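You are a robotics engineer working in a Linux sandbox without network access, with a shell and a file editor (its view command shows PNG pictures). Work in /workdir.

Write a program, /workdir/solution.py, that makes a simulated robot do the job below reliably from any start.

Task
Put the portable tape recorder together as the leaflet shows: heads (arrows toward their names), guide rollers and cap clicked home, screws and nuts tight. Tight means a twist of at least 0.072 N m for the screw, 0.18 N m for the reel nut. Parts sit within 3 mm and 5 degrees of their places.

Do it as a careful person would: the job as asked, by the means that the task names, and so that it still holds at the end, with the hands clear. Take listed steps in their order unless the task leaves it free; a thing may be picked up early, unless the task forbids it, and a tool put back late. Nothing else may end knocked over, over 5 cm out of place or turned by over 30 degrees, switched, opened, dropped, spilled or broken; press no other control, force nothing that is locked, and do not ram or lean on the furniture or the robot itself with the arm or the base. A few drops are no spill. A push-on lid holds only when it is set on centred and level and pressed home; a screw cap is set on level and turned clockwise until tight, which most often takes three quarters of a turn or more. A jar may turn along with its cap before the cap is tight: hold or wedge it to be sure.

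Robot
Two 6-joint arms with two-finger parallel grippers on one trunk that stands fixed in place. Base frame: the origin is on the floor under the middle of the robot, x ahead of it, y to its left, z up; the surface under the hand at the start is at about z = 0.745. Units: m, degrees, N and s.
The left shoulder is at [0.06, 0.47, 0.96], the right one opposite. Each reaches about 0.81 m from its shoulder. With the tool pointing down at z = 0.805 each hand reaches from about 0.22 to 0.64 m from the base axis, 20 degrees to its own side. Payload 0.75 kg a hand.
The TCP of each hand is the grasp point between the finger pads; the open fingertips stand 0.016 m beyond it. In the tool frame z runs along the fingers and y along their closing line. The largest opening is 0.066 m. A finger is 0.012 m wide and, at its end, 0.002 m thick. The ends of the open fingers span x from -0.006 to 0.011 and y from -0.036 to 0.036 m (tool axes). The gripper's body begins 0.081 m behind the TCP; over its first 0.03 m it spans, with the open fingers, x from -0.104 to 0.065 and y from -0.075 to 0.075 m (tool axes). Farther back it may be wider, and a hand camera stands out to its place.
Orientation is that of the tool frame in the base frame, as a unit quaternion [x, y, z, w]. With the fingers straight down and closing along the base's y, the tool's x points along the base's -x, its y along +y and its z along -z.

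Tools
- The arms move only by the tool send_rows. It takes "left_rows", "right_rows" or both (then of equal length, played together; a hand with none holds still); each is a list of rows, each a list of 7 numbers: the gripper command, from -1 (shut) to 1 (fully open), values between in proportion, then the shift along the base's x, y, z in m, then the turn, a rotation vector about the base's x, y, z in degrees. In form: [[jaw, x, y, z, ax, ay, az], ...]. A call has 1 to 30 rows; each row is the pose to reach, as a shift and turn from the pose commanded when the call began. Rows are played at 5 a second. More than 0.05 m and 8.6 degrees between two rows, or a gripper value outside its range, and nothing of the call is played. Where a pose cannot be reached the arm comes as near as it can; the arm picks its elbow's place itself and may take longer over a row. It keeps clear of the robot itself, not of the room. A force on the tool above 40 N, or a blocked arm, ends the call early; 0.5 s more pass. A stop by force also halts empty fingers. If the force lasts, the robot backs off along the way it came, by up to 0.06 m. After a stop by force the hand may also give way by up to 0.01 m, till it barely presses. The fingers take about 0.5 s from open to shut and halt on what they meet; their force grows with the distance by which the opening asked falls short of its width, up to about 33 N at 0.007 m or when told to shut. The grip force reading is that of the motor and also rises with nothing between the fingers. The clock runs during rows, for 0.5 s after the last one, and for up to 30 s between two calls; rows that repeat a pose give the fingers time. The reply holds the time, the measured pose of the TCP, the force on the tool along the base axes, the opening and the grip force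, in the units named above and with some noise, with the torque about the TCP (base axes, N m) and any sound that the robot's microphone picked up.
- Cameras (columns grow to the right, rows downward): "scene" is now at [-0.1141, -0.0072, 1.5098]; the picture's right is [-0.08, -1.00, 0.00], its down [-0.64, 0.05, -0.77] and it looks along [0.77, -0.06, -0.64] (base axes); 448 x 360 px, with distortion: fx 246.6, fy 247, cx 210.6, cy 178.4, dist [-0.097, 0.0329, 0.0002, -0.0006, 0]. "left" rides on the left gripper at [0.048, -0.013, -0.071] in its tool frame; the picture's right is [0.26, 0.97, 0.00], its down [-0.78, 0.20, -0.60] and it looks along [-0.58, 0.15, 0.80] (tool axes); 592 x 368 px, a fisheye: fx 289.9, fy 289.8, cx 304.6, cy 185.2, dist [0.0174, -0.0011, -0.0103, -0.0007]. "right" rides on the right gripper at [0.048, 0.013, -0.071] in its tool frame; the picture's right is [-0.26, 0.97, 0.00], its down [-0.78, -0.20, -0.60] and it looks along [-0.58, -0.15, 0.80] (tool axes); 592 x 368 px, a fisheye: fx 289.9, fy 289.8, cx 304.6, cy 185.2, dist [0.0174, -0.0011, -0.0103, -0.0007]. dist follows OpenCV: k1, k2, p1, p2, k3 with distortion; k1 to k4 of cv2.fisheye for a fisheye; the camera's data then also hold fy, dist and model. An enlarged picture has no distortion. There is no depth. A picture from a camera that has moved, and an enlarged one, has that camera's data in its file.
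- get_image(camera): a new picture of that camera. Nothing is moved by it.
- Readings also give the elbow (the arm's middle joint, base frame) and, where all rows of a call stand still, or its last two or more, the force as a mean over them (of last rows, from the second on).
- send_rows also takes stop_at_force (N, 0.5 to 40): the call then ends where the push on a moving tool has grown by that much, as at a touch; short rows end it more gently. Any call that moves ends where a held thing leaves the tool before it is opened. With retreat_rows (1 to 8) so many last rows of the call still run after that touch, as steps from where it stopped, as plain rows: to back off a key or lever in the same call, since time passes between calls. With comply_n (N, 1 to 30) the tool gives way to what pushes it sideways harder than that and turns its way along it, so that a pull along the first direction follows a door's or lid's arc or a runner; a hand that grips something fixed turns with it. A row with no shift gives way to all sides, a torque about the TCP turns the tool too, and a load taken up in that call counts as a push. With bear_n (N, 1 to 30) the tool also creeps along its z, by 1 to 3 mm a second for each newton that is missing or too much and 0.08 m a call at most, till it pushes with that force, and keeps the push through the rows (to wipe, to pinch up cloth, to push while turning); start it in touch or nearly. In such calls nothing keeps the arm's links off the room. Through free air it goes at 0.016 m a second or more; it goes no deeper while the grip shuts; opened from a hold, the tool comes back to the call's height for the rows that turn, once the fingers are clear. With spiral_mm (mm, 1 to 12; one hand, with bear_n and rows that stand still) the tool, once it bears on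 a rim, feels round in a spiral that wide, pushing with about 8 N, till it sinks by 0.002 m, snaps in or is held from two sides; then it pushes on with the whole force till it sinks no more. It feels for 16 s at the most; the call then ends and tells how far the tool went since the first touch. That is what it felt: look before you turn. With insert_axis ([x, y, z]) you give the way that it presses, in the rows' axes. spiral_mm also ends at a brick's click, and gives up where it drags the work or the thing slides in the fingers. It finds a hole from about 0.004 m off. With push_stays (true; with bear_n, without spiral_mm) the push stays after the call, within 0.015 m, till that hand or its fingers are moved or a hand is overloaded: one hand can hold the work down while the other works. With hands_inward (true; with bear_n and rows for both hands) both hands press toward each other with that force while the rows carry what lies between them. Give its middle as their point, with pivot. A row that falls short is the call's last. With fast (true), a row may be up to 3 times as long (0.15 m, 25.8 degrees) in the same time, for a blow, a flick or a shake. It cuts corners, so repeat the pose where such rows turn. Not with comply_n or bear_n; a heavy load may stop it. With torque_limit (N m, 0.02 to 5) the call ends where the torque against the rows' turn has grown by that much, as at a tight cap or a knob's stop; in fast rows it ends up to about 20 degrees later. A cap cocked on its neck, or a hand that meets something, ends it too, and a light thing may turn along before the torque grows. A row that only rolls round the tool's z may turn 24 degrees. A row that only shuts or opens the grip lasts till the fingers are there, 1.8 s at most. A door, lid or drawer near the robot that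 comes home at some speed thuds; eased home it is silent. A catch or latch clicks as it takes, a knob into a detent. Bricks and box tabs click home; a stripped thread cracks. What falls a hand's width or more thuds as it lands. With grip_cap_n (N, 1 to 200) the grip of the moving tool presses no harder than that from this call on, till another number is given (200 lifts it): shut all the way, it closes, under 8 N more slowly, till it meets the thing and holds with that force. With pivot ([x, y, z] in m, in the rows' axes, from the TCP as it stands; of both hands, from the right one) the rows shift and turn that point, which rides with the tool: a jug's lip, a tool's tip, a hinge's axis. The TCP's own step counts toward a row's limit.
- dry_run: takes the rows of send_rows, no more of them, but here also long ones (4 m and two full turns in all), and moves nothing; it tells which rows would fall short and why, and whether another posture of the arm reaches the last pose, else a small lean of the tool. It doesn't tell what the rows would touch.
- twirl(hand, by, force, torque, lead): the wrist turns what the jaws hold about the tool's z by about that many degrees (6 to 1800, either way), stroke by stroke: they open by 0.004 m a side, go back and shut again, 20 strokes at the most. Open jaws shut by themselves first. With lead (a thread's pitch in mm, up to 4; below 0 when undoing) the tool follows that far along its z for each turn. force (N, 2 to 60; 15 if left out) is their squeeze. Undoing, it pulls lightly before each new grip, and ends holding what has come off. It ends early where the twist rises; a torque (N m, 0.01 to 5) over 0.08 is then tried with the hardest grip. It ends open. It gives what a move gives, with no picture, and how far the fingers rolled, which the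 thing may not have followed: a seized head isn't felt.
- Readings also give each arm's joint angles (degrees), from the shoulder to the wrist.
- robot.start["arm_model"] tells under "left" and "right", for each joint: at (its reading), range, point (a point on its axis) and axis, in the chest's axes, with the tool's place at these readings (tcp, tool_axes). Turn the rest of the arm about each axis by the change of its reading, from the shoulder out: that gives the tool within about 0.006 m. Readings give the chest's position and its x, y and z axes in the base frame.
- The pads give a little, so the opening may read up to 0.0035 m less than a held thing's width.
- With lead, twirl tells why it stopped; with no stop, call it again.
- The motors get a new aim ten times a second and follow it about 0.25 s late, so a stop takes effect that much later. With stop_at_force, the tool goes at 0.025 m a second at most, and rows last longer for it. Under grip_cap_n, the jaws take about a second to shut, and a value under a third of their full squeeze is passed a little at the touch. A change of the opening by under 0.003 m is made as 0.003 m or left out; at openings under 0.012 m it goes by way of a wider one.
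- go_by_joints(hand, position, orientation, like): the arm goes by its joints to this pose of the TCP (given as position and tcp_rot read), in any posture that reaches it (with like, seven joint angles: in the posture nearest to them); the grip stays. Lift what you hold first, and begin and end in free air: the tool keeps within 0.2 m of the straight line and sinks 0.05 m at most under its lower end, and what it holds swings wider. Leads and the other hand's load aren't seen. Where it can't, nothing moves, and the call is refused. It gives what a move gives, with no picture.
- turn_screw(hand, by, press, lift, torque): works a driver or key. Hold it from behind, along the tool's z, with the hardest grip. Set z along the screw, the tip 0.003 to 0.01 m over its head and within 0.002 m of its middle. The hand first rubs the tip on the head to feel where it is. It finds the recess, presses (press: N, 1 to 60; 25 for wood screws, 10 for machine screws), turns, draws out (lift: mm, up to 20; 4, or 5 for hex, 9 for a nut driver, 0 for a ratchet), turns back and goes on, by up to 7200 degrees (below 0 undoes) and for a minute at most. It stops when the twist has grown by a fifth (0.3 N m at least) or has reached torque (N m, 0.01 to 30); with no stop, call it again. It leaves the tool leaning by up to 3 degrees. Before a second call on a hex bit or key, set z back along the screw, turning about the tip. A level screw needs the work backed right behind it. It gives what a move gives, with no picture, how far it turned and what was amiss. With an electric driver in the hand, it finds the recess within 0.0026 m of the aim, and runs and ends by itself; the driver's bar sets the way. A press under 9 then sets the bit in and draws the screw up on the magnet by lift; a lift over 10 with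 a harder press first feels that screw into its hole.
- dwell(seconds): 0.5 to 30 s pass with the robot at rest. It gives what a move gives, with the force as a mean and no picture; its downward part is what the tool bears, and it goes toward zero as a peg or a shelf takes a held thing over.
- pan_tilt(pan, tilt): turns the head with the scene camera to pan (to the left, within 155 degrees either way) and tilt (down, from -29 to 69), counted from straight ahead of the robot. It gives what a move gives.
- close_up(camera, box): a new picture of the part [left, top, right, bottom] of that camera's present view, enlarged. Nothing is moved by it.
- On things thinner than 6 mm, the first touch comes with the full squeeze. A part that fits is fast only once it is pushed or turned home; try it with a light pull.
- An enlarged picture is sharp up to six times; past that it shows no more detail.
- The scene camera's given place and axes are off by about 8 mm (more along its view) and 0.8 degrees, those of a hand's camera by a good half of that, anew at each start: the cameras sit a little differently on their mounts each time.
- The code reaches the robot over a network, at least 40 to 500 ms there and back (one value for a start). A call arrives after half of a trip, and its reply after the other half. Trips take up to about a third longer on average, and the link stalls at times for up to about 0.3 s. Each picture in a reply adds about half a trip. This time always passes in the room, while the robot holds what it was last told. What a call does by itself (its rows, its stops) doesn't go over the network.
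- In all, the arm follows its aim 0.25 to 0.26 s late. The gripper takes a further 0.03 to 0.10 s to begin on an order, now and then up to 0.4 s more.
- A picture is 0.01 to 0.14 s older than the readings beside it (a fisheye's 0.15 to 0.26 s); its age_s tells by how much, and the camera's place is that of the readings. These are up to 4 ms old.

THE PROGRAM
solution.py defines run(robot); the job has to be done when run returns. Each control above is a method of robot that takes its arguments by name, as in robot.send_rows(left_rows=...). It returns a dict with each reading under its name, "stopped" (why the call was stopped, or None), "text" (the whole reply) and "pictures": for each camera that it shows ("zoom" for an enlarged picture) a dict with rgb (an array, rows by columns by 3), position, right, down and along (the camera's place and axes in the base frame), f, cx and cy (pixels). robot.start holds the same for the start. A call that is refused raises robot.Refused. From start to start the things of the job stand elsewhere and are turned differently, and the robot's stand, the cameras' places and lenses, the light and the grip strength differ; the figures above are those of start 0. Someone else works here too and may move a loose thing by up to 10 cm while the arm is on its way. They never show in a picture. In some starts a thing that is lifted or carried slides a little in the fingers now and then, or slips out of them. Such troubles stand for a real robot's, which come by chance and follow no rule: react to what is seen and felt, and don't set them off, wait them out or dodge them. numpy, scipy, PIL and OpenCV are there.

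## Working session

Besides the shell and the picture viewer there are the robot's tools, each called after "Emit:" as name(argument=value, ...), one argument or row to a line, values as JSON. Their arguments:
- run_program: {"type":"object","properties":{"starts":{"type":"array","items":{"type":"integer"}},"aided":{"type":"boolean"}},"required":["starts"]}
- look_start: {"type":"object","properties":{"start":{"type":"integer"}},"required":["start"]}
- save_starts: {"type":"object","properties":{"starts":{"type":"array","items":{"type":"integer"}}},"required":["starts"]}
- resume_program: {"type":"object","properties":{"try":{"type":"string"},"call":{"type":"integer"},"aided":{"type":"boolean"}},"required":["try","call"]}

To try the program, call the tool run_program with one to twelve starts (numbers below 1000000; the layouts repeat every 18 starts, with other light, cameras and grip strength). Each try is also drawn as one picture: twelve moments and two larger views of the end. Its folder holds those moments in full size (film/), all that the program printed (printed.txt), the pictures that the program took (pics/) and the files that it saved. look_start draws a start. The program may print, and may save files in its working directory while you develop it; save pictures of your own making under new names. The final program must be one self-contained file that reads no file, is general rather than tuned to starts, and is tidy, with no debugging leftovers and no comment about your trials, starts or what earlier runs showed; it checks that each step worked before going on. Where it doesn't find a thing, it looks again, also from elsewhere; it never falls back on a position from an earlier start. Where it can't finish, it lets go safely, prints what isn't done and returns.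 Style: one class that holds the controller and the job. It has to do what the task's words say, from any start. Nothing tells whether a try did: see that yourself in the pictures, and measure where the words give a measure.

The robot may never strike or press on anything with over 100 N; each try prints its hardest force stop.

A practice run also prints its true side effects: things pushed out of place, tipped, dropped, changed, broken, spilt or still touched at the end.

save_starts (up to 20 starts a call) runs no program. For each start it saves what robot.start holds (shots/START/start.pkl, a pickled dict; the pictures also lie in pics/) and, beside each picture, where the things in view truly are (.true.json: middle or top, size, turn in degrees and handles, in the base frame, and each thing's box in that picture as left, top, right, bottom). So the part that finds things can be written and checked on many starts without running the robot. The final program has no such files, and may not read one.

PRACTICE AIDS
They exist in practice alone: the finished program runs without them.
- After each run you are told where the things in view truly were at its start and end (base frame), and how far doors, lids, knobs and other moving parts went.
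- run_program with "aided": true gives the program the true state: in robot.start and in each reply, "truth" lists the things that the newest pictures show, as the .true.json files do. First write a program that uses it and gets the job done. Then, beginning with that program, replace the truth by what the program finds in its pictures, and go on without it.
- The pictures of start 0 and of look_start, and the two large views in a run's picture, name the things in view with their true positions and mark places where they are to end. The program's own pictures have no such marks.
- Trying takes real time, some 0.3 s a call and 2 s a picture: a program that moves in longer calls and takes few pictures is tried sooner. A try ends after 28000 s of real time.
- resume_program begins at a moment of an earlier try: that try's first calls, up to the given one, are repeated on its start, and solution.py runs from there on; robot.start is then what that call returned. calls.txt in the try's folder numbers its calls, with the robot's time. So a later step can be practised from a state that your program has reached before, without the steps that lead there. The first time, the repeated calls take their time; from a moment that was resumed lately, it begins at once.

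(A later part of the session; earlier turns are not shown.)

```bash
cd /workdir/dev; wc -l src/*.py main.py; cat src/e_robot.py
```

```text
   166 src/a_geom.py
   269 src/b_shapes.py
   466 src/c_vision.py
   138 src/d_plan.py
   570 src/e_robot.py
   320 src/f_job.py
  1929 main.py
  3858 total


# ---------------------------------------------------------------- the robot

LAG = np.radians([[-0.2, -1.6, -0.55, -0.12, -0.3, -0.12], [0.2, -0.5, -0.1, 0.12, -0.05, 0.12]])
LAG_RANGE = np.radians(1.3)
PLAY = np.radians([0.4, 1.0, 0.5, 0.3, 0.25, 0.25])
STIFFNESS = np.array([100, 255, 180, 60, 110, 15])
TIP = shift(z=15)
LEAN_BACK = {"left": frame(origin=(0.2, 0.68, 1)) @ leaning(55, 0), "right": frame(origin=(0.2, -0.68, 1)) @ leaning(-55, 0)}
OFFSETS, MOUNT = {"left": slice(0, 6), "right": slice(12, 18)}, {"left": slice(6, 12), "right": slice(18, 24)}
FLEX, PLACE = slice(24, 30), slice(30, 36)
FLEX_SPREAD = spread(0.7, 0.3)
TILE = np.array([90, 72])


class Mishap(Exception):
    """A step did not work out; the job looks again and tries anew."""


def loose_thing(name, pose, height):
    """A thing's pose is in the world while it lies about, in the tool's frame while held, and in the recorder's on its seat."""
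    return SimpleNamespace(name=name, kind=THINGS[name], pose=pose, level=height, seat=None, latched=False, done=False)


def doubt_about(part, pose, millimetres, degrees):
    """The covariance, in a part's frame, of steps about its middle along and around the base's axes."""
    return seen_from(inv(pose) @ frame(origin=carry(pose, part.middle)), spread(millimetres, degrees))


def line(start, end, millimetres, degrees=7.5):
    """Evenly spaced poses from one pose (left out) to another."""
    step = apart(start, end)
    count = int(max(np.linalg.norm(step[:3]) / MM / millimetres, np.degrees(np.linalg.norm(step[3:])) / degrees)) + 1
    return [nudged(start, step * (i + 1) / count) for i in range(count)]


def jacobian(hand, joints):
    """The tool's shift and turn, in the base's axes, for a turn of each joint."""
    tool, moved = tool_at(hand, joints), tool_at(hand, joints + 1e-5 * np.eye(6))
    return np.c_[moved[:, :3, 3] - tool[:3, 3], rotvec(moved[:, :3, :3] @ tool[:3, :3].T)].T / 1e-5


class Assembler:
    """The controller and the job."""

    def __init__(self, robot):
        self.robot, self.reply = robot, robot.start
        self.arms = {hand: SimpleNamespace(aim=self.joints(hand), lag=LAG.copy(), rising=np.ones(6, bool), jaw=1.0, parked=False,
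                                           mount=inv(self.read_pose(hand)) @ camera_pose(robot.start["pictures"][hand]))
                     for hand in HANDS}
        self.mats = dict.fromkeys(HANDS + ("scene",), np.array([4.8, -0.1, -0.15]))
        self.errors, self.doubt = np.zeros(36), np.zeros((36, 36))
        self.surveyed, self.head_error, self.looked_from = None, None, np.eye(4)
        self.floor, self.bare = np.full(MAP_SIZE, TABLE, np.float32), np.zeros(MAP_SIZE, bool)
        self.things, self.refuted, self.barred = [], [], []
        self.held, self.offered, self.leg, self.snapped = None, None, None, False

    # ---- where the hands and the recorder are

    def read_pose(self, hand):
        return frame(Rotation.from_quat(self.reply[hand + "_tcp_rot"]).as_matrix(), self.reply[hand + "_position"])

    def joints(self, hand):
        """The motors' angles, made finer than their readings with the help of the tool's pose."""
        mirror = -1 if hand == "left" else 1
        angles = np.radians(self.reply[hand + "_joint angles"])[[0, 1, 3, 4, 5, 6]] * (mirror, 1, 1, mirror, 1, mirror)
        tool, pose = tool_at(hand, angles), self.read_pose(hand)
        miss = np.r_[pose[:3, 3] - tool[:3, 3], rotvec(pose[:3, :3] @ tool[:3, :3].T)]
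        weights = np.array([5, 5, 5, 0.8, 0.8, 0.8])
        gain = jacobian(hand, angles) * weights[:, None]
        return angles + np.linalg.solve(gain.T @ gain + np.eye(6), gain.T @ (miss * weights))

    def gap(self, hand):
        return self.reply[hand + "_width"] / MM

    def tool(self, hand, errors=None, joints=None):
        """Where the tool truly is, as far as the pictures have told."""
        errors = self.errors if errors is None else errors
        joints = self.joints(hand) if joints is None else joints
        return nudged(tool_at(hand, joints + errors[OFFSETS[hand]]), errors[FLEX])

    def mount(self, hand, errors=None):
        return nudged(self.arms[hand].mount, (self.errors if errors is None else errors)[MOUNT[hand]])

    def recorder(self, errors=None):
        return nudged(self.surveyed, (self.errors if errors is None else errors)[PLACE])

    def scenery(self, *without):
        """The shapes of the recorder and of the things that lie about or are fitted, in the world."""
        return placed(lumps(RECORDER.shape), self.recorder()) + [
            body for thing in self.things if not any(thing is other for other in without)
            for body in placed(lumps(thing.kind.shape), self.pose_of(thing))]

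    def landmarks(self):
        """The round parts that are home, and the shape of the recorder with them in its own frame."""
        things = [thing for thing in self.things if thing.done and thing.kind.period < 360]
        return things, RECORDER.shape + [each for thing in things for each in placed(thing.kind.shape, thing.seat.pose)
                                         if each.facing is None]

    def thing_on(self, seat):
        return next((thing for thing in self.things if thing.seat is seat), None)

    def pose_of(self, thing):
        return self.recorder() @ thing.pose if thing.seat else thing.pose

    def reliefs(self, *without):
        return reliefs_of(self.floor, self.scenery(*without))

    # ---- moving

    def send(self, hand, aims, gap=None, fast=False):
        """Plays joint aims as rows, after setting the fingers if asked; tells why the robot stopped early, if it did."""
        arm = self.arms[hand]
        ends = tool_at(hand, np.array([arm.aim, *aims]))
        steps = [pose for start, end in zip(ends, ends[1:]) for pose in line(start, end, 48, 25 if fast else 8.4)]
        if gap is not None:
            steps, arm.jaw = [ends[0]] + steps, float(np.clip(gap / 33 - 1, -1, 1))
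        for first in range(0, len(steps), 30):
            poses, base = np.array(steps[first:first + 30]), tool_at(hand, arm.aim)
            turns = np.degrees(rotvec(poses[:, :3, :3] @ base[:3, :3].T))
            rows = np.c_[np.full(len(poses), arm.jaw), poses[:, :3, 3] - base[:3, 3], turns].round(7)
            self.reply = self.robot.send_rows(**{hand + "_rows": rows.tolist()}, fast=fast)
            arm.aim, arm.parked = joints_for(hand, poses[-1]), False
            self.snapped |= "snap" in self.reply["text"]
            stopped = self.reply["stopped"]
            if stopped or "out of reach" in self.reply["text"]:
                self.swing_to(hand, self.joints(hand) + arm.lag.mean(0), like=list(self.reply[hand + "_joint angles"]))
            if stopped:
                return stopped
        return None

    def swing_to(self, hand, aim, **options):
        """Gives an arm a new aim by its joints, whatever it was told before."""
        pose, self.arms[hand].aim = tool_at(hand, aim), aim
        try:
            self.reply = self.robot.go_by_joints(hand=hand, position=pose[:3, 3].tolist(),
                                                 orientation=Rotation.from_matrix(pose[:3, :3]).as_quat().tolist(), **options)
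        except self.robot.Refused:
            self.arms[hand].aim = self.joints(hand) + self.arms[hand].lag.mean(0)

    def follow(self, hand, tools, gap=None, pushes=0, fast=False):
        """Takes the tool through true poses, allowing for the joints' sag and friction, and pushing down (N) if asked."""
        arm, before, aims = self.arms[hand], self.joints(hand), []
        wanted = joints_for(hand, np.array(tools) @ inv(nudged(np.eye(4), self.errors[FLEX]))) - self.errors[OFFSETS[hand]]
        for joints, push in zip(wanted, np.broadcast_to(pushes, len(wanted))):
            moves = (abs(joints - before) > np.radians(0.12)) & (push < 6)
            arm.rising, before = np.where(moves, joints > before, arm.rising), np.where(moves, joints, before)
            aims.append(joints + np.where(arm.rising, arm.lag[1], arm.lag[0]) - jacobian(hand, joints)[2] * push / STIFFNESS)
        return self.send(hand, aims, gap, fast)

    def glide(self, hand, tools, gap=None, fast=False):
        """Follows poses through free air."""
        stopped = self.follow(hand, tools, gap, fast=fast)
        if stopped:
            raise Mishap(stopped)
        self.learn_lag(hand)

    def touching(self, hand):
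        return self.reply[hand + "_ft_force"][2] > 5.5

    def learn_lag(self, hand):
        """Notes how far the joints rest behind their aims. Only the shoulder's lag is learnt for each direction apart."""
        if not self.touching(hand):
            arm = self.arms[hand]
            change = arm.aim - self.joints(hand) - np.where(arm.rising, arm.lag[1], arm.lag[0])
            arm.lag += change
            arm.lag[int(not arm.rising[1]), 1] -= change[1]
            arm.lag = arm.lag.clip(LAG - LAG_RANGE, LAG + LAG_RANGE)

    def nudge(self, hand, goal):
        """A small, slow step toward a pose. The large joints turn back only for a good reason; the wrist makes up for them."""
        arm, tool = self.arms[hand], self.tool(hand)
        gain, tip = jacobian(hand, self.joints(hand)), (tool @ TIP)[:3, 3]
        gain[:3] += np.cross(gain[3:].T, tip - tool[:3, 3]).T
        miss = np.r_[(goal @ TIP)[:3, 3] - tip, rotvec(goal[:3, :3] @ tool[:3, :3].T)]
        weights, large, options = np.array([1000, 1000, 800, 50, 50, 30]), np.arange(6) < 3, []
        for flips in np.ndindex(2, 2, 2, 1, 1, 1):
            rising = arm.rising ^ np.bool_(flips)
            found = lsq_linear(np.vstack([gain * weights[:, None], 40 * np.eye(6)]), np.r_[miss * weights, np.zeros(6)],
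                               (np.where(large & rising, 0, -1), np.where(large & ~rising, 0, 1)), "bvls")
            options.append((found.cost + 0.3 * sum(flips), found.x))
        step = 0.9 * min(options, key=lambda option: option[0])[1]
        back = (abs(step) > np.radians(0.03)) & ((step > 0) != arm.rising)
        arm.rising = arm.rising ^ back
        step += 0.7 * back * np.sign(step) * PLAY
        stopped = self.send(hand, [arm.aim + step])
        if stopped:
            raise Mishap(stopped)

    def tip_miss(self, hand, goal):
        return ((self.tool(hand) - goal) @ TIP)[:3, 3] / MM

    def creep(self, hand, goal, within, tries=6):
        """Nudges the fingertips to within so many millimetres of a pose, but no lower than what they meet."""
        for _ in range(tries):
            miss = self.tip_miss(hand, goal)
            blocked = max(miss[2], 0) * self.touching(hand)
            if np.hypot(*miss[:2]) < within and abs(miss[2] - blocked) < max(1.5 * within, 1.2):
                return True
            self.nudge(hand, shift(z=blocked) @ goal)
        return False

    def settle(self, hand, goal, within, pace=12, gap=None):
        """Brings the fingertips down to a pose, as exactly as asked if friction allows."""
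        for _ in range(2):
            step = apart(self.tool(hand), goal)
            if np.linalg.norm(step[:3]) > 4.5 * MM or np.linalg.norm(step[3:]) > np.radians(1.5) or gap:
                above = shift(z=1.5) @ goal
                detour = [shift(z=5) @ above] if self.tool(hand)[2, 3] < above[2, 3] + MM else []
                self.glide(hand, line(self.tool(hand), (detour + [above])[0], pace) + [above] * len(detour), gap)
            there, gap = self.creep(hand, goal, within), None
            self.learn_lag(hand)
            if there:
                break
        if np.linalg.norm(self.tip_miss(hand, goal)) > 12:
            raise Mishap("the hand is held up")

    def travel(self, hand, goal, gap=None):
        """Up, across and down to a pose, clear of everything on the way."""
        self.park(HANDS[hand == "left"])
        here = self.tool(hand)
        first, last = joints_for(hand, here), joints_for(hand, goal)
        count = int(max(np.linalg.norm(goal[:3, 3] - here[:3, 3]) / 0.04, np.degrees(np.linalg.norm(last - first)) / 9)) + 2
        shares = np.linspace(0, 1, count + 1)
        shares = 0.5 * shares + 0.25 * (1 - np.cos(np.pi * shares))
        path = tool_at(hand, first + shares[:, None] * (last - first))
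        path[:, :3, 3] = here[:3, 3] + shares[:, None] * (goal[:3, 3] - here[:3, 3])
        points = np.vstack(hand_points(50) + ((carry(self.held.pose, footprint(self.held.kind)),) if self.held else ()))
        fine = np.array([[nudged(a, share * apart(a, b)) for share in np.linspace(0, 1, 6)] for a, b in zip(path, path[1:])])
        rise = (22 - headroom(self.reliefs(self.held)[2], fine.reshape(-1, 4, 4), points)).reshape(count, -1) * MM
        needed = np.where(rise > 0, fine[..., 2, 3] + rise, 0).max(1)
        rows_away = abs(np.arange(count + 1)[:, None] - np.arange(count) - 0.5)
        path[:, 2, 3] = np.maximum(path[:, 2, 3], (needed - 0.025 * np.maximum(rows_away - 2.5, 0)).max(1))
        self.glide(hand, line(here, path[0], 25) + list(path[1:]) + line(path[-1], goal, 20), gap)

    def park(self, hand):
        """Takes an arm out of the other's way and out of the head camera's view."""
        arm, goal = self.arms[hand], LEAN_BACK[hand]
        if not arm.parked:
            here = self.tool(hand)
            if here[2, 3] < 0.98:
                self.follow(hand, line(here, frame(origin=(0, 0, 1 - here[2, 3])) @ here, 40))
            self.swing_to(hand, joints_for(hand, goal))
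            arm.lag, arm.parked = LAG.copy(), True

    def lift(self, hand, by):
        self.glide(hand, line(self.tool(hand), shift(z=by) @ self.tool(hand), 7))

    def grip(self, hand, gap):
        self.send(hand, [], gap)

    # ---- looking with a hand's camera

    def look(self, hand, box=(140, 0, 470, 330)):
        """A view from a resting hand. What the arm's flex was elsewhere is forgotten as it moves on."""
        self.send(hand, [self.arms[hand].aim])
        picture = self.robot.close_up(camera=hand, box=list(box))["pictures"]["zoom"]
        step, self.looked_from = apart(self.looked_from, self.tool(hand)), self.tool(hand)
        kept = np.exp(-np.linalg.norm(step[:3]) / 0.12 - np.linalg.norm(step[3:]) / 0.7)
        self.errors[FLEX] *= kept
        self.doubt[FLEX] *= kept
        self.doubt[:, FLEX] *= kept
        self.doubt[FLEX, FLEX] += (1 - kept ** 2) * FLEX_SPREAD
        self.doubt[PLACE, PLACE] += spread((0.1, 0.1, 0), (0, 0, 0.02))
        view = make_view(picture, np.eye(4))
        view.hand = hand
        return self.restated(view)

    def paint(self, view, camera, on_deck=False):
        mat = mat_tint(view)
        if mat is not None:
            self.mats[camera] = mat
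        add_paints(view, self.mats[camera], silhouette(view, placed(DECK_TOP, self.recorder())) if on_deck else None)

    def restated(self, view, *without):
< truncated lines 286-312 >
...   found, doubt, covariance = best
        if found.score < least:
            return False
        spreads = doubt @ gain.T
        self.errors = self.errors + spreads @ np.linalg.solve(covariance, apart(view.pose @ guess, found.pose))
        self.doubt = doubt - spreads @ np.linalg.solve(np.eye(6) + found.information @ covariance, found.information) @ spreads.T
        return True

    def sight_recorder(self, view, least=0.4):
        hand, joints, (things, shape) = view.hand, self.joints(view.hand), self.landmarks()
        return self.observe(self.restated(view, *things), shape, lambda errors: inv(
            self.tool(hand, errors, joints) @ self.mount(hand, errors)) @ self.recorder(errors), least)

    def sight_fingers(self, view):
        """The black fingers show best in a picture whose bright parts are flattened."""
        dark = make_view(dict(rgb=np.minimum(view.rgb, np.uint8(np.percentile(view.rgb, 60) * 0.6)), f=view.f,
                              cx=view.centre[0], cy=view.centre[1]), view.pose)
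        return self.observe(dark, fingers_shape(self.gap(view.hand)), lambda errors: inv(self.mount(view.hand, errors)), 0.8)

    def hover(self, hand, point, side=0, lean=-30, backs=(110, 150, 190)):
        """Holds the open hand so that its camera looks at a point."""
        outward = np.degrees(np.arctan2(*(point - SHOULDER[hand])[1::-1]))
        options = np.array([frame(origin=point) @ leaning(outward + side + 180 * (lean < 0) + veer, np.sign(lean) * tilt)
                            @ turn("y", -20) @ shift(z=-back) @ turn("y", 20)
                            for veer in (0, -15, 15) for tilt in abs(lean) + np.array([0, 10, 20, 30]) for back in backs])
        costs = tool_costs(hand, options, self.reliefs(), 66) + 0.015 * np.arange(len(options))
        if not np.isfinite(costs.min()):
            raise Mishap("a place to look from is out of reach")
        self.travel(hand, options[costs.argmin()], 66)

    def calibrate(self, hand):
        """Learns the camera's mount from the fingers, and the joints' offsets from the recorder seen in several postures."""
        middle, sights = self.recorder()[:3, 3] + (-0.04, 0.05 if hand == "left" else -0.05, 0), 0
        for side, lean in ((0, -30), (35, 25), (-35, -40)):
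            self.hover(hand, middle, side, lean)
            view = self.look(hand, (120, 0, 488, 368))
            self.sight_fingers(view)
            sights += self.sight_recorder(view, 0.55)
        if sights < 2:
            raise Mishap(f"the {hand} camera does not make out the recorder")

    # ---- surveying the table

    def overview(self):
        """One sharp picture of the table from the head, with the arms out of its way."""
        for hand in HANDS:
            self.park(hand)
        picture = self.robot.get_image(camera="scene")["pictures"]["scene"]
        whole = make_view(picture, camera_pose(picture))
        spots = pixels(whole, level(oblong(190, 850, -560, 600), TABLE / MM)).clip(0, whole.size)
        columns, rows = (np.linspace(low, high - tile, int(np.ceil((high - low - 4) / (tile - 4)))).astype(int).tolist()
                         for low, high, tile in zip(spots.min(0), spots.max(0), TILE))
        picture = stitch([self.robot.close_up(camera="scene", box=[x, y, *(TILE + (x, y)).tolist()])["pictures"]["zoom"]
                          for y in rows for x in columns])
        view = make_view(picture, camera_pose(picture))
        self.paint(view, "scene")
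        view.table = table_mask(view)
        blank(view, ~view.table)
        return view

    def spot_recorder(self, view):
        """The recorder's pose as the head's camera has it."""
        shape = self.landmarks()[1]
        if self.head_error is not None:
            found = fit(view, shape, inv(self.head_error) @ self.recorder(), spread((6, 6, 0.3), (0.05, 0.05, 2)), 6)
            if found.score > 0.6:
                return found.pose
        found = find_recorder(view)
        if not found or found.score < 0.45:
            raise Mishap("the recorder is not to be seen")
        return found.pose

    def learn_robot(self, view, seen):
        """Starts the estimate of all errors afresh from a first sight of the recorder."""
        self.errors, self.doubt = np.zeros(36), np.zeros((36, 36))
        self.surveyed = frame(righted(seen)[:3, :3], ground(view, pixels(view, seen[:3, 3]), TABLE + DECK))
        self.doubt[PLACE, PLACE] = spread((14, 14, 1), (0.1, 0.1, 1.5))
        for hand in HANDS:
            self.doubt[OFFSETS[hand], OFFSETS[hand]] = np.diag(np.radians([0.5, 0.5, 0.5, 1.5, 1.5, 3.5]) ** 2)
            self.doubt[MOUNT[hand], MOUNT[hand]] = spread((3.5, 3.5, 6), 0.6)
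        for hand in HANDS:
            self.calibrate(hand)

    def survey(self):
        """Finds the recorder and all loose things anew. The first time, it has the arms calibrated on the recorder."""
        self.things = [thing for thing in self.things if thing.seat]
        view = self.overview()
        seen, first = self.spot_recorder(view), self.head_error is None
        if first:
            self.learn_robot(view, seen)
        else:
            moved = apart(self.recorder(), self.head_error @ seen) * (1, 1, 0, 0, 0, 1)
            if np.linalg.norm(moved[:2]) > 6 * MM or abs(moved[5]) > np.radians(2):
                self.surveyed = nudged(self.recorder(), moved) @ inv(self.recorder()) @ self.surveyed
                self.doubt[PLACE, PLACE] += spread((4, 4, 0), (0, 0, 1))
        self.head_error = self.recorder() @ inv(seen)
        view.pose = self.head_error @ view.pose
        self.list_things(view, first)

    def list_things(self, view, first):
        """Lists the parts that are still to be fitted. Those that do not show clearly on the table may lie on the deck."""
        wanted, scenery = [seat.name for seat in SEATS if not self.thing_on(seat)], self.scenery()
        blank(view, silhouette(view, scenery, 3))
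        found = [(name, each, TABLE) for name, each in find_things(view, wanted + list(CLUTTER), TABLE, self.refuted)]
        self.floor, self.bare = floor_of(view, view.table)
        unsure = Counter(wanted) - Counter(name for name, each, _ in found if each.merit > 1.15)
        if unsure and not first:
            self.paint(view, "scene", True)
            blank(view, ~silhouette(view, placed(DECK_TOP, self.recorder())) | silhouette(view, scenery[1:], 2))
            found += [(name, each, TABLE + DECK) for name, each in find_things(view, unsure.elements(), TABLE + DECK, self.refuted)]
        wanted += CLUTTER
        for name, each, height in sorted(found, key=lambda option: -option[1].merit):
            if name in wanted:
                wanted.remove(name)
                self.things.append(loose_thing(name, each.pose, height))

    def search(self, name):
        """Looks for a part with the hands' cameras, where the head's may not see it."""
        x, y, _ = self.recorder()[:3, 3]
        beside = [(x + ahead, y + side * aside) for side in (1, -1) for ahead, aside in ((0, 0.24), (0.16, 0.12))]
        for spot in beside[:2] + [(0.29, aside) for aside in (0.35, 0.17, 0, -0.17, -0.35)] + beside[2:]:
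            hand = HANDS[int(spot[1] < 0)]
            with suppress(Mishap):
                self.hover(hand, np.r_[spot, TABLE], backs=(180, 220))
                view = self.look(hand, (130, 0, 480, 350))
                self.paint(view, hand)
                blank(view, silhouette(view, view.screens + self.scenery(), 8))
                for _, found in find_things(view, [name], TABLE, self.refuted):
                    if found.merit > 1.1:
                        self.things.append(loose_thing(name, found.pose, TABLE))
                        return
        raise Mishap(f"the {name} is nowhere to be seen")

    # ---- taking and placing

    def sight_resting(self, view, thing):
        """Finds a loose thing in a hand's view, near where it was last seen; False if it lies otherwise than thought."""
        part, before, others = thing.kind, thing.pose, self.scenery(thing)
        self.paint(view, view.hand, thing.level > TABLE)
        blank(view, silhouette(view, view.screens) | silhouette(view, others) & ~silhouette(view, placed(part.shape, before), 25))
        view.screens += others
        if part.radius > 0.05:
            found = fit(view, part.shape, before, doubt_about(part, before, (5, 5, 1.5), (0.5, 0.5, 4)), 6)
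            found.colour = match(view, part, [found.pose], 0)[0][0]
        else:
            place = np.r_[carry(before, part.middle)[:2], thing.level]
            found = find(view, part, part.rests + part.perches, place, 0.02, ((2, 2, 1.5), (0.5, 0.5, 6)), 0, before)
        if found.colour + found.score < 1:
            self.refuted.append((thing.name, before[:3, 3]))
            raise Mishap(f"the {thing.name} is not where it was")
        thing.pose = nearest_copy(part, found.pose, before)
        return np.degrees(np.linalg.norm(apart(before, thing.pose)[3:])) < 25

    def visit(self, thing, spot):
        """A hand's view from above a spot on the table, in which a loose thing is found anew."""
        hand = HANDS[int(spot[1] < 0)]
        self.hover(hand, spot, backs=(130, 170))
        view = self.look(hand, (110, 0, 500, 368))
        self.sight_resting(view, thing)
        return view

    def sight_cover(self, thing):
        """Looks at the cover from beside it, to tell its open side from its closed one."""
        evidence = 0
        for spot in sorted(carry(thing.pose, [(0, side * 0.09, 0) for side in (-1, 1)]), key=lambda spot: spot[0]):
            if abs(evidence) < 0.08:
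                evidence += closed_side(self.visit(thing, spot), thing.pose)
        thing.pose = thing.pose @ turn("z", 180 * (evidence < 0))

    def take(self, thing, leg):
        """Grips a resting thing as planned, after two looks from ever nearer; False if it lies otherwise than thought."""
        hand, part = leg.hand, thing.kind
        thing.pose, leg.name, self.leg = leg.start, thing.name, leg

        def grasp(back=0, up=0):
            return shift(z=up + leg.rise) @ tools_for(thing.pose @ leg.hold, leg.lean, part.room, part.bite) @ shift(z=-back)

        self.travel(hand, grasp(40, 20), min(part.width + 30, 66))
        if not self.sight_resting(self.look(hand), thing):
            return False
        self.settle(hand, grasp(10, 12), 1.5, gap=min(part.width + 9, 66))
        view = self.look(hand, (185, 40, 425, 280))
        view.screens += self.scenery(thing)
        found = fit(view, part.shape, thing.pose, doubt_about(part, thing.pose, (1, 1, 0.8), (0.5, 0.5, 1.5)), 0)
        if found.score > 0.35:
            thing.pose = nearest_copy(part, found.pose, thing.pose)
        self.settle(hand, grasp(4, 8), 0.6)
        self.settle(hand, grasp(), 0.6, 4)
        self.grip(hand, 0)
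        leg.start, thing.pose, self.held = thing.pose, inv(self.tool(hand)) @ thing.pose, thing
        thing.pose[1, 3] -= (thing.pose @ leg.hold)[1, 3]
        self.check_grip(hand, thing)
        self.lift(hand, 15)
        return True

    def holds(self, hand, thing):
        return abs(self.gap(hand) - thing.kind.width + 1.5) < 3.5 + 0.04 * thing.kind.width

    def check_grip(self, hand, thing):
        if not self.holds(hand, thing):
            raise Mishap(f"the {thing.name} is not between the fingers")

    def sight_held(self, view, loose):
        """Measures how the held thing sits between the fingers."""
        thing, tool = self.held, self.tool(view.hand)
        self.check_grip(view.hand, thing)
        self.restated(view, thing)
        for doubt in (spread((1.5, 0.4, 1.5), (2, 4, 2)) if loose else spread((0.6, 0.3, 0.6), (1, 1.5, 1)),
                      spread((3, 0.4, 3), (2, 12, 2))):
            found = fit(view, thing.kind.shape, tool @ thing.pose, seen_from(inv(thing.pose) @ shift(z=12), doubt), 4)
            if found.score > (0.3 if doubt[0, 0] < (2 * MM) ** 2 else 0.45):
                thing.pose = inv(tool) @ found.pose
            if found.score > 0.55:
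                break

    def release(self, hand):
        """Opens a little, then draws the hand straight up."""
        thing, tool = self.held, self.tool(hand)
        self.grip(hand, min(thing.kind.width + 9, 66))
        thing.pose, self.held = tool @ thing.pose, None
        self.lift(hand, 25)

    def put_down(self, hand, pose):
        thing = self.held
        self.travel(hand, shift(z=20) @ pose @ inv(thing.pose))
        self.sight_held(self.look(hand), True)
        goal = pose @ inv(thing.pose)
        self.settle(hand, shift(z=6) @ goal, 2)
        self.follow(hand, line(self.tool(hand), shift(z=-1.5) @ goal, 3))
        self.release(hand)
        thing.pose, thing.level = pose, TABLE

    def seat_costs(self, part, seat, reliefs):
        """The poses in which a part may go onto its seat, in the recorder's frame, and their costs by grasp."""
        yaws = np.arange(0, 360, 10 if seat.name != "head cover" else 360)
        goals = seat.pose @ turn("z", yaws)
        costs = grasp_costs(part, self.recorder() @ shift(z=seat.rest * (seat.task == "screw")) @ goals, reliefs)
        if seat.task == "screw":
            costs = np.max([np.roll(costs, back, 0) for back in range(6)], 0)
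        elif seat.task == "click" and part.period == 360:
            askew = abs(wrapped(yaws))[:, None, None, None]
            costs += np.where(askew <= 10, 0.15 * askew, 14 + askew / 100) + 1.5 * (LEANS > 0)
        return goals, costs

    def fetch(self, seat):
        """Takes a part for a seat in a grasp that suits it, handing it over or turning it on the table if need be."""
        if not any(thing.name == seat.name and not thing.seat for thing in self.things):
            self.search(seat.name)
        if seat.name == "head cover":
            self.sight_cover(next(thing for thing in self.things if thing.name == seat.name))
        barred = [leg for leg in self.barred if leg.name == seat.name]
        for attempt in range(8):
            options = []
            for thing in self.things:
                if thing.name == seat.name and not thing.seat:
                    reliefs = self.reliefs(thing)
                    goals, costs = self.seat_costs(thing.kind, seat, reliefs)
                    options.append((first_leg(thing.kind, thing.pose, self.recorder() @ goals, costs, reliefs, self.bare, barred), thing))
            leg, thing = min(options, key=lambda option: option[0].cost)
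            if not np.isfinite(leg.cost):
                if attempt > 1:
                    raise Mishap(f"there is no way to bring the {seat.name} to its place")
                self.visit(thing, thing.pose[:3, 3])
            elif self.take(thing, leg):
                if leg.last:
                    return leg.hand, inv(self.recorder()) @ leg.end
                self.put_down(leg.hand, leg.end)
        raise Mishap(f"the {seat.name} could not be brought into a fit grasp")
```

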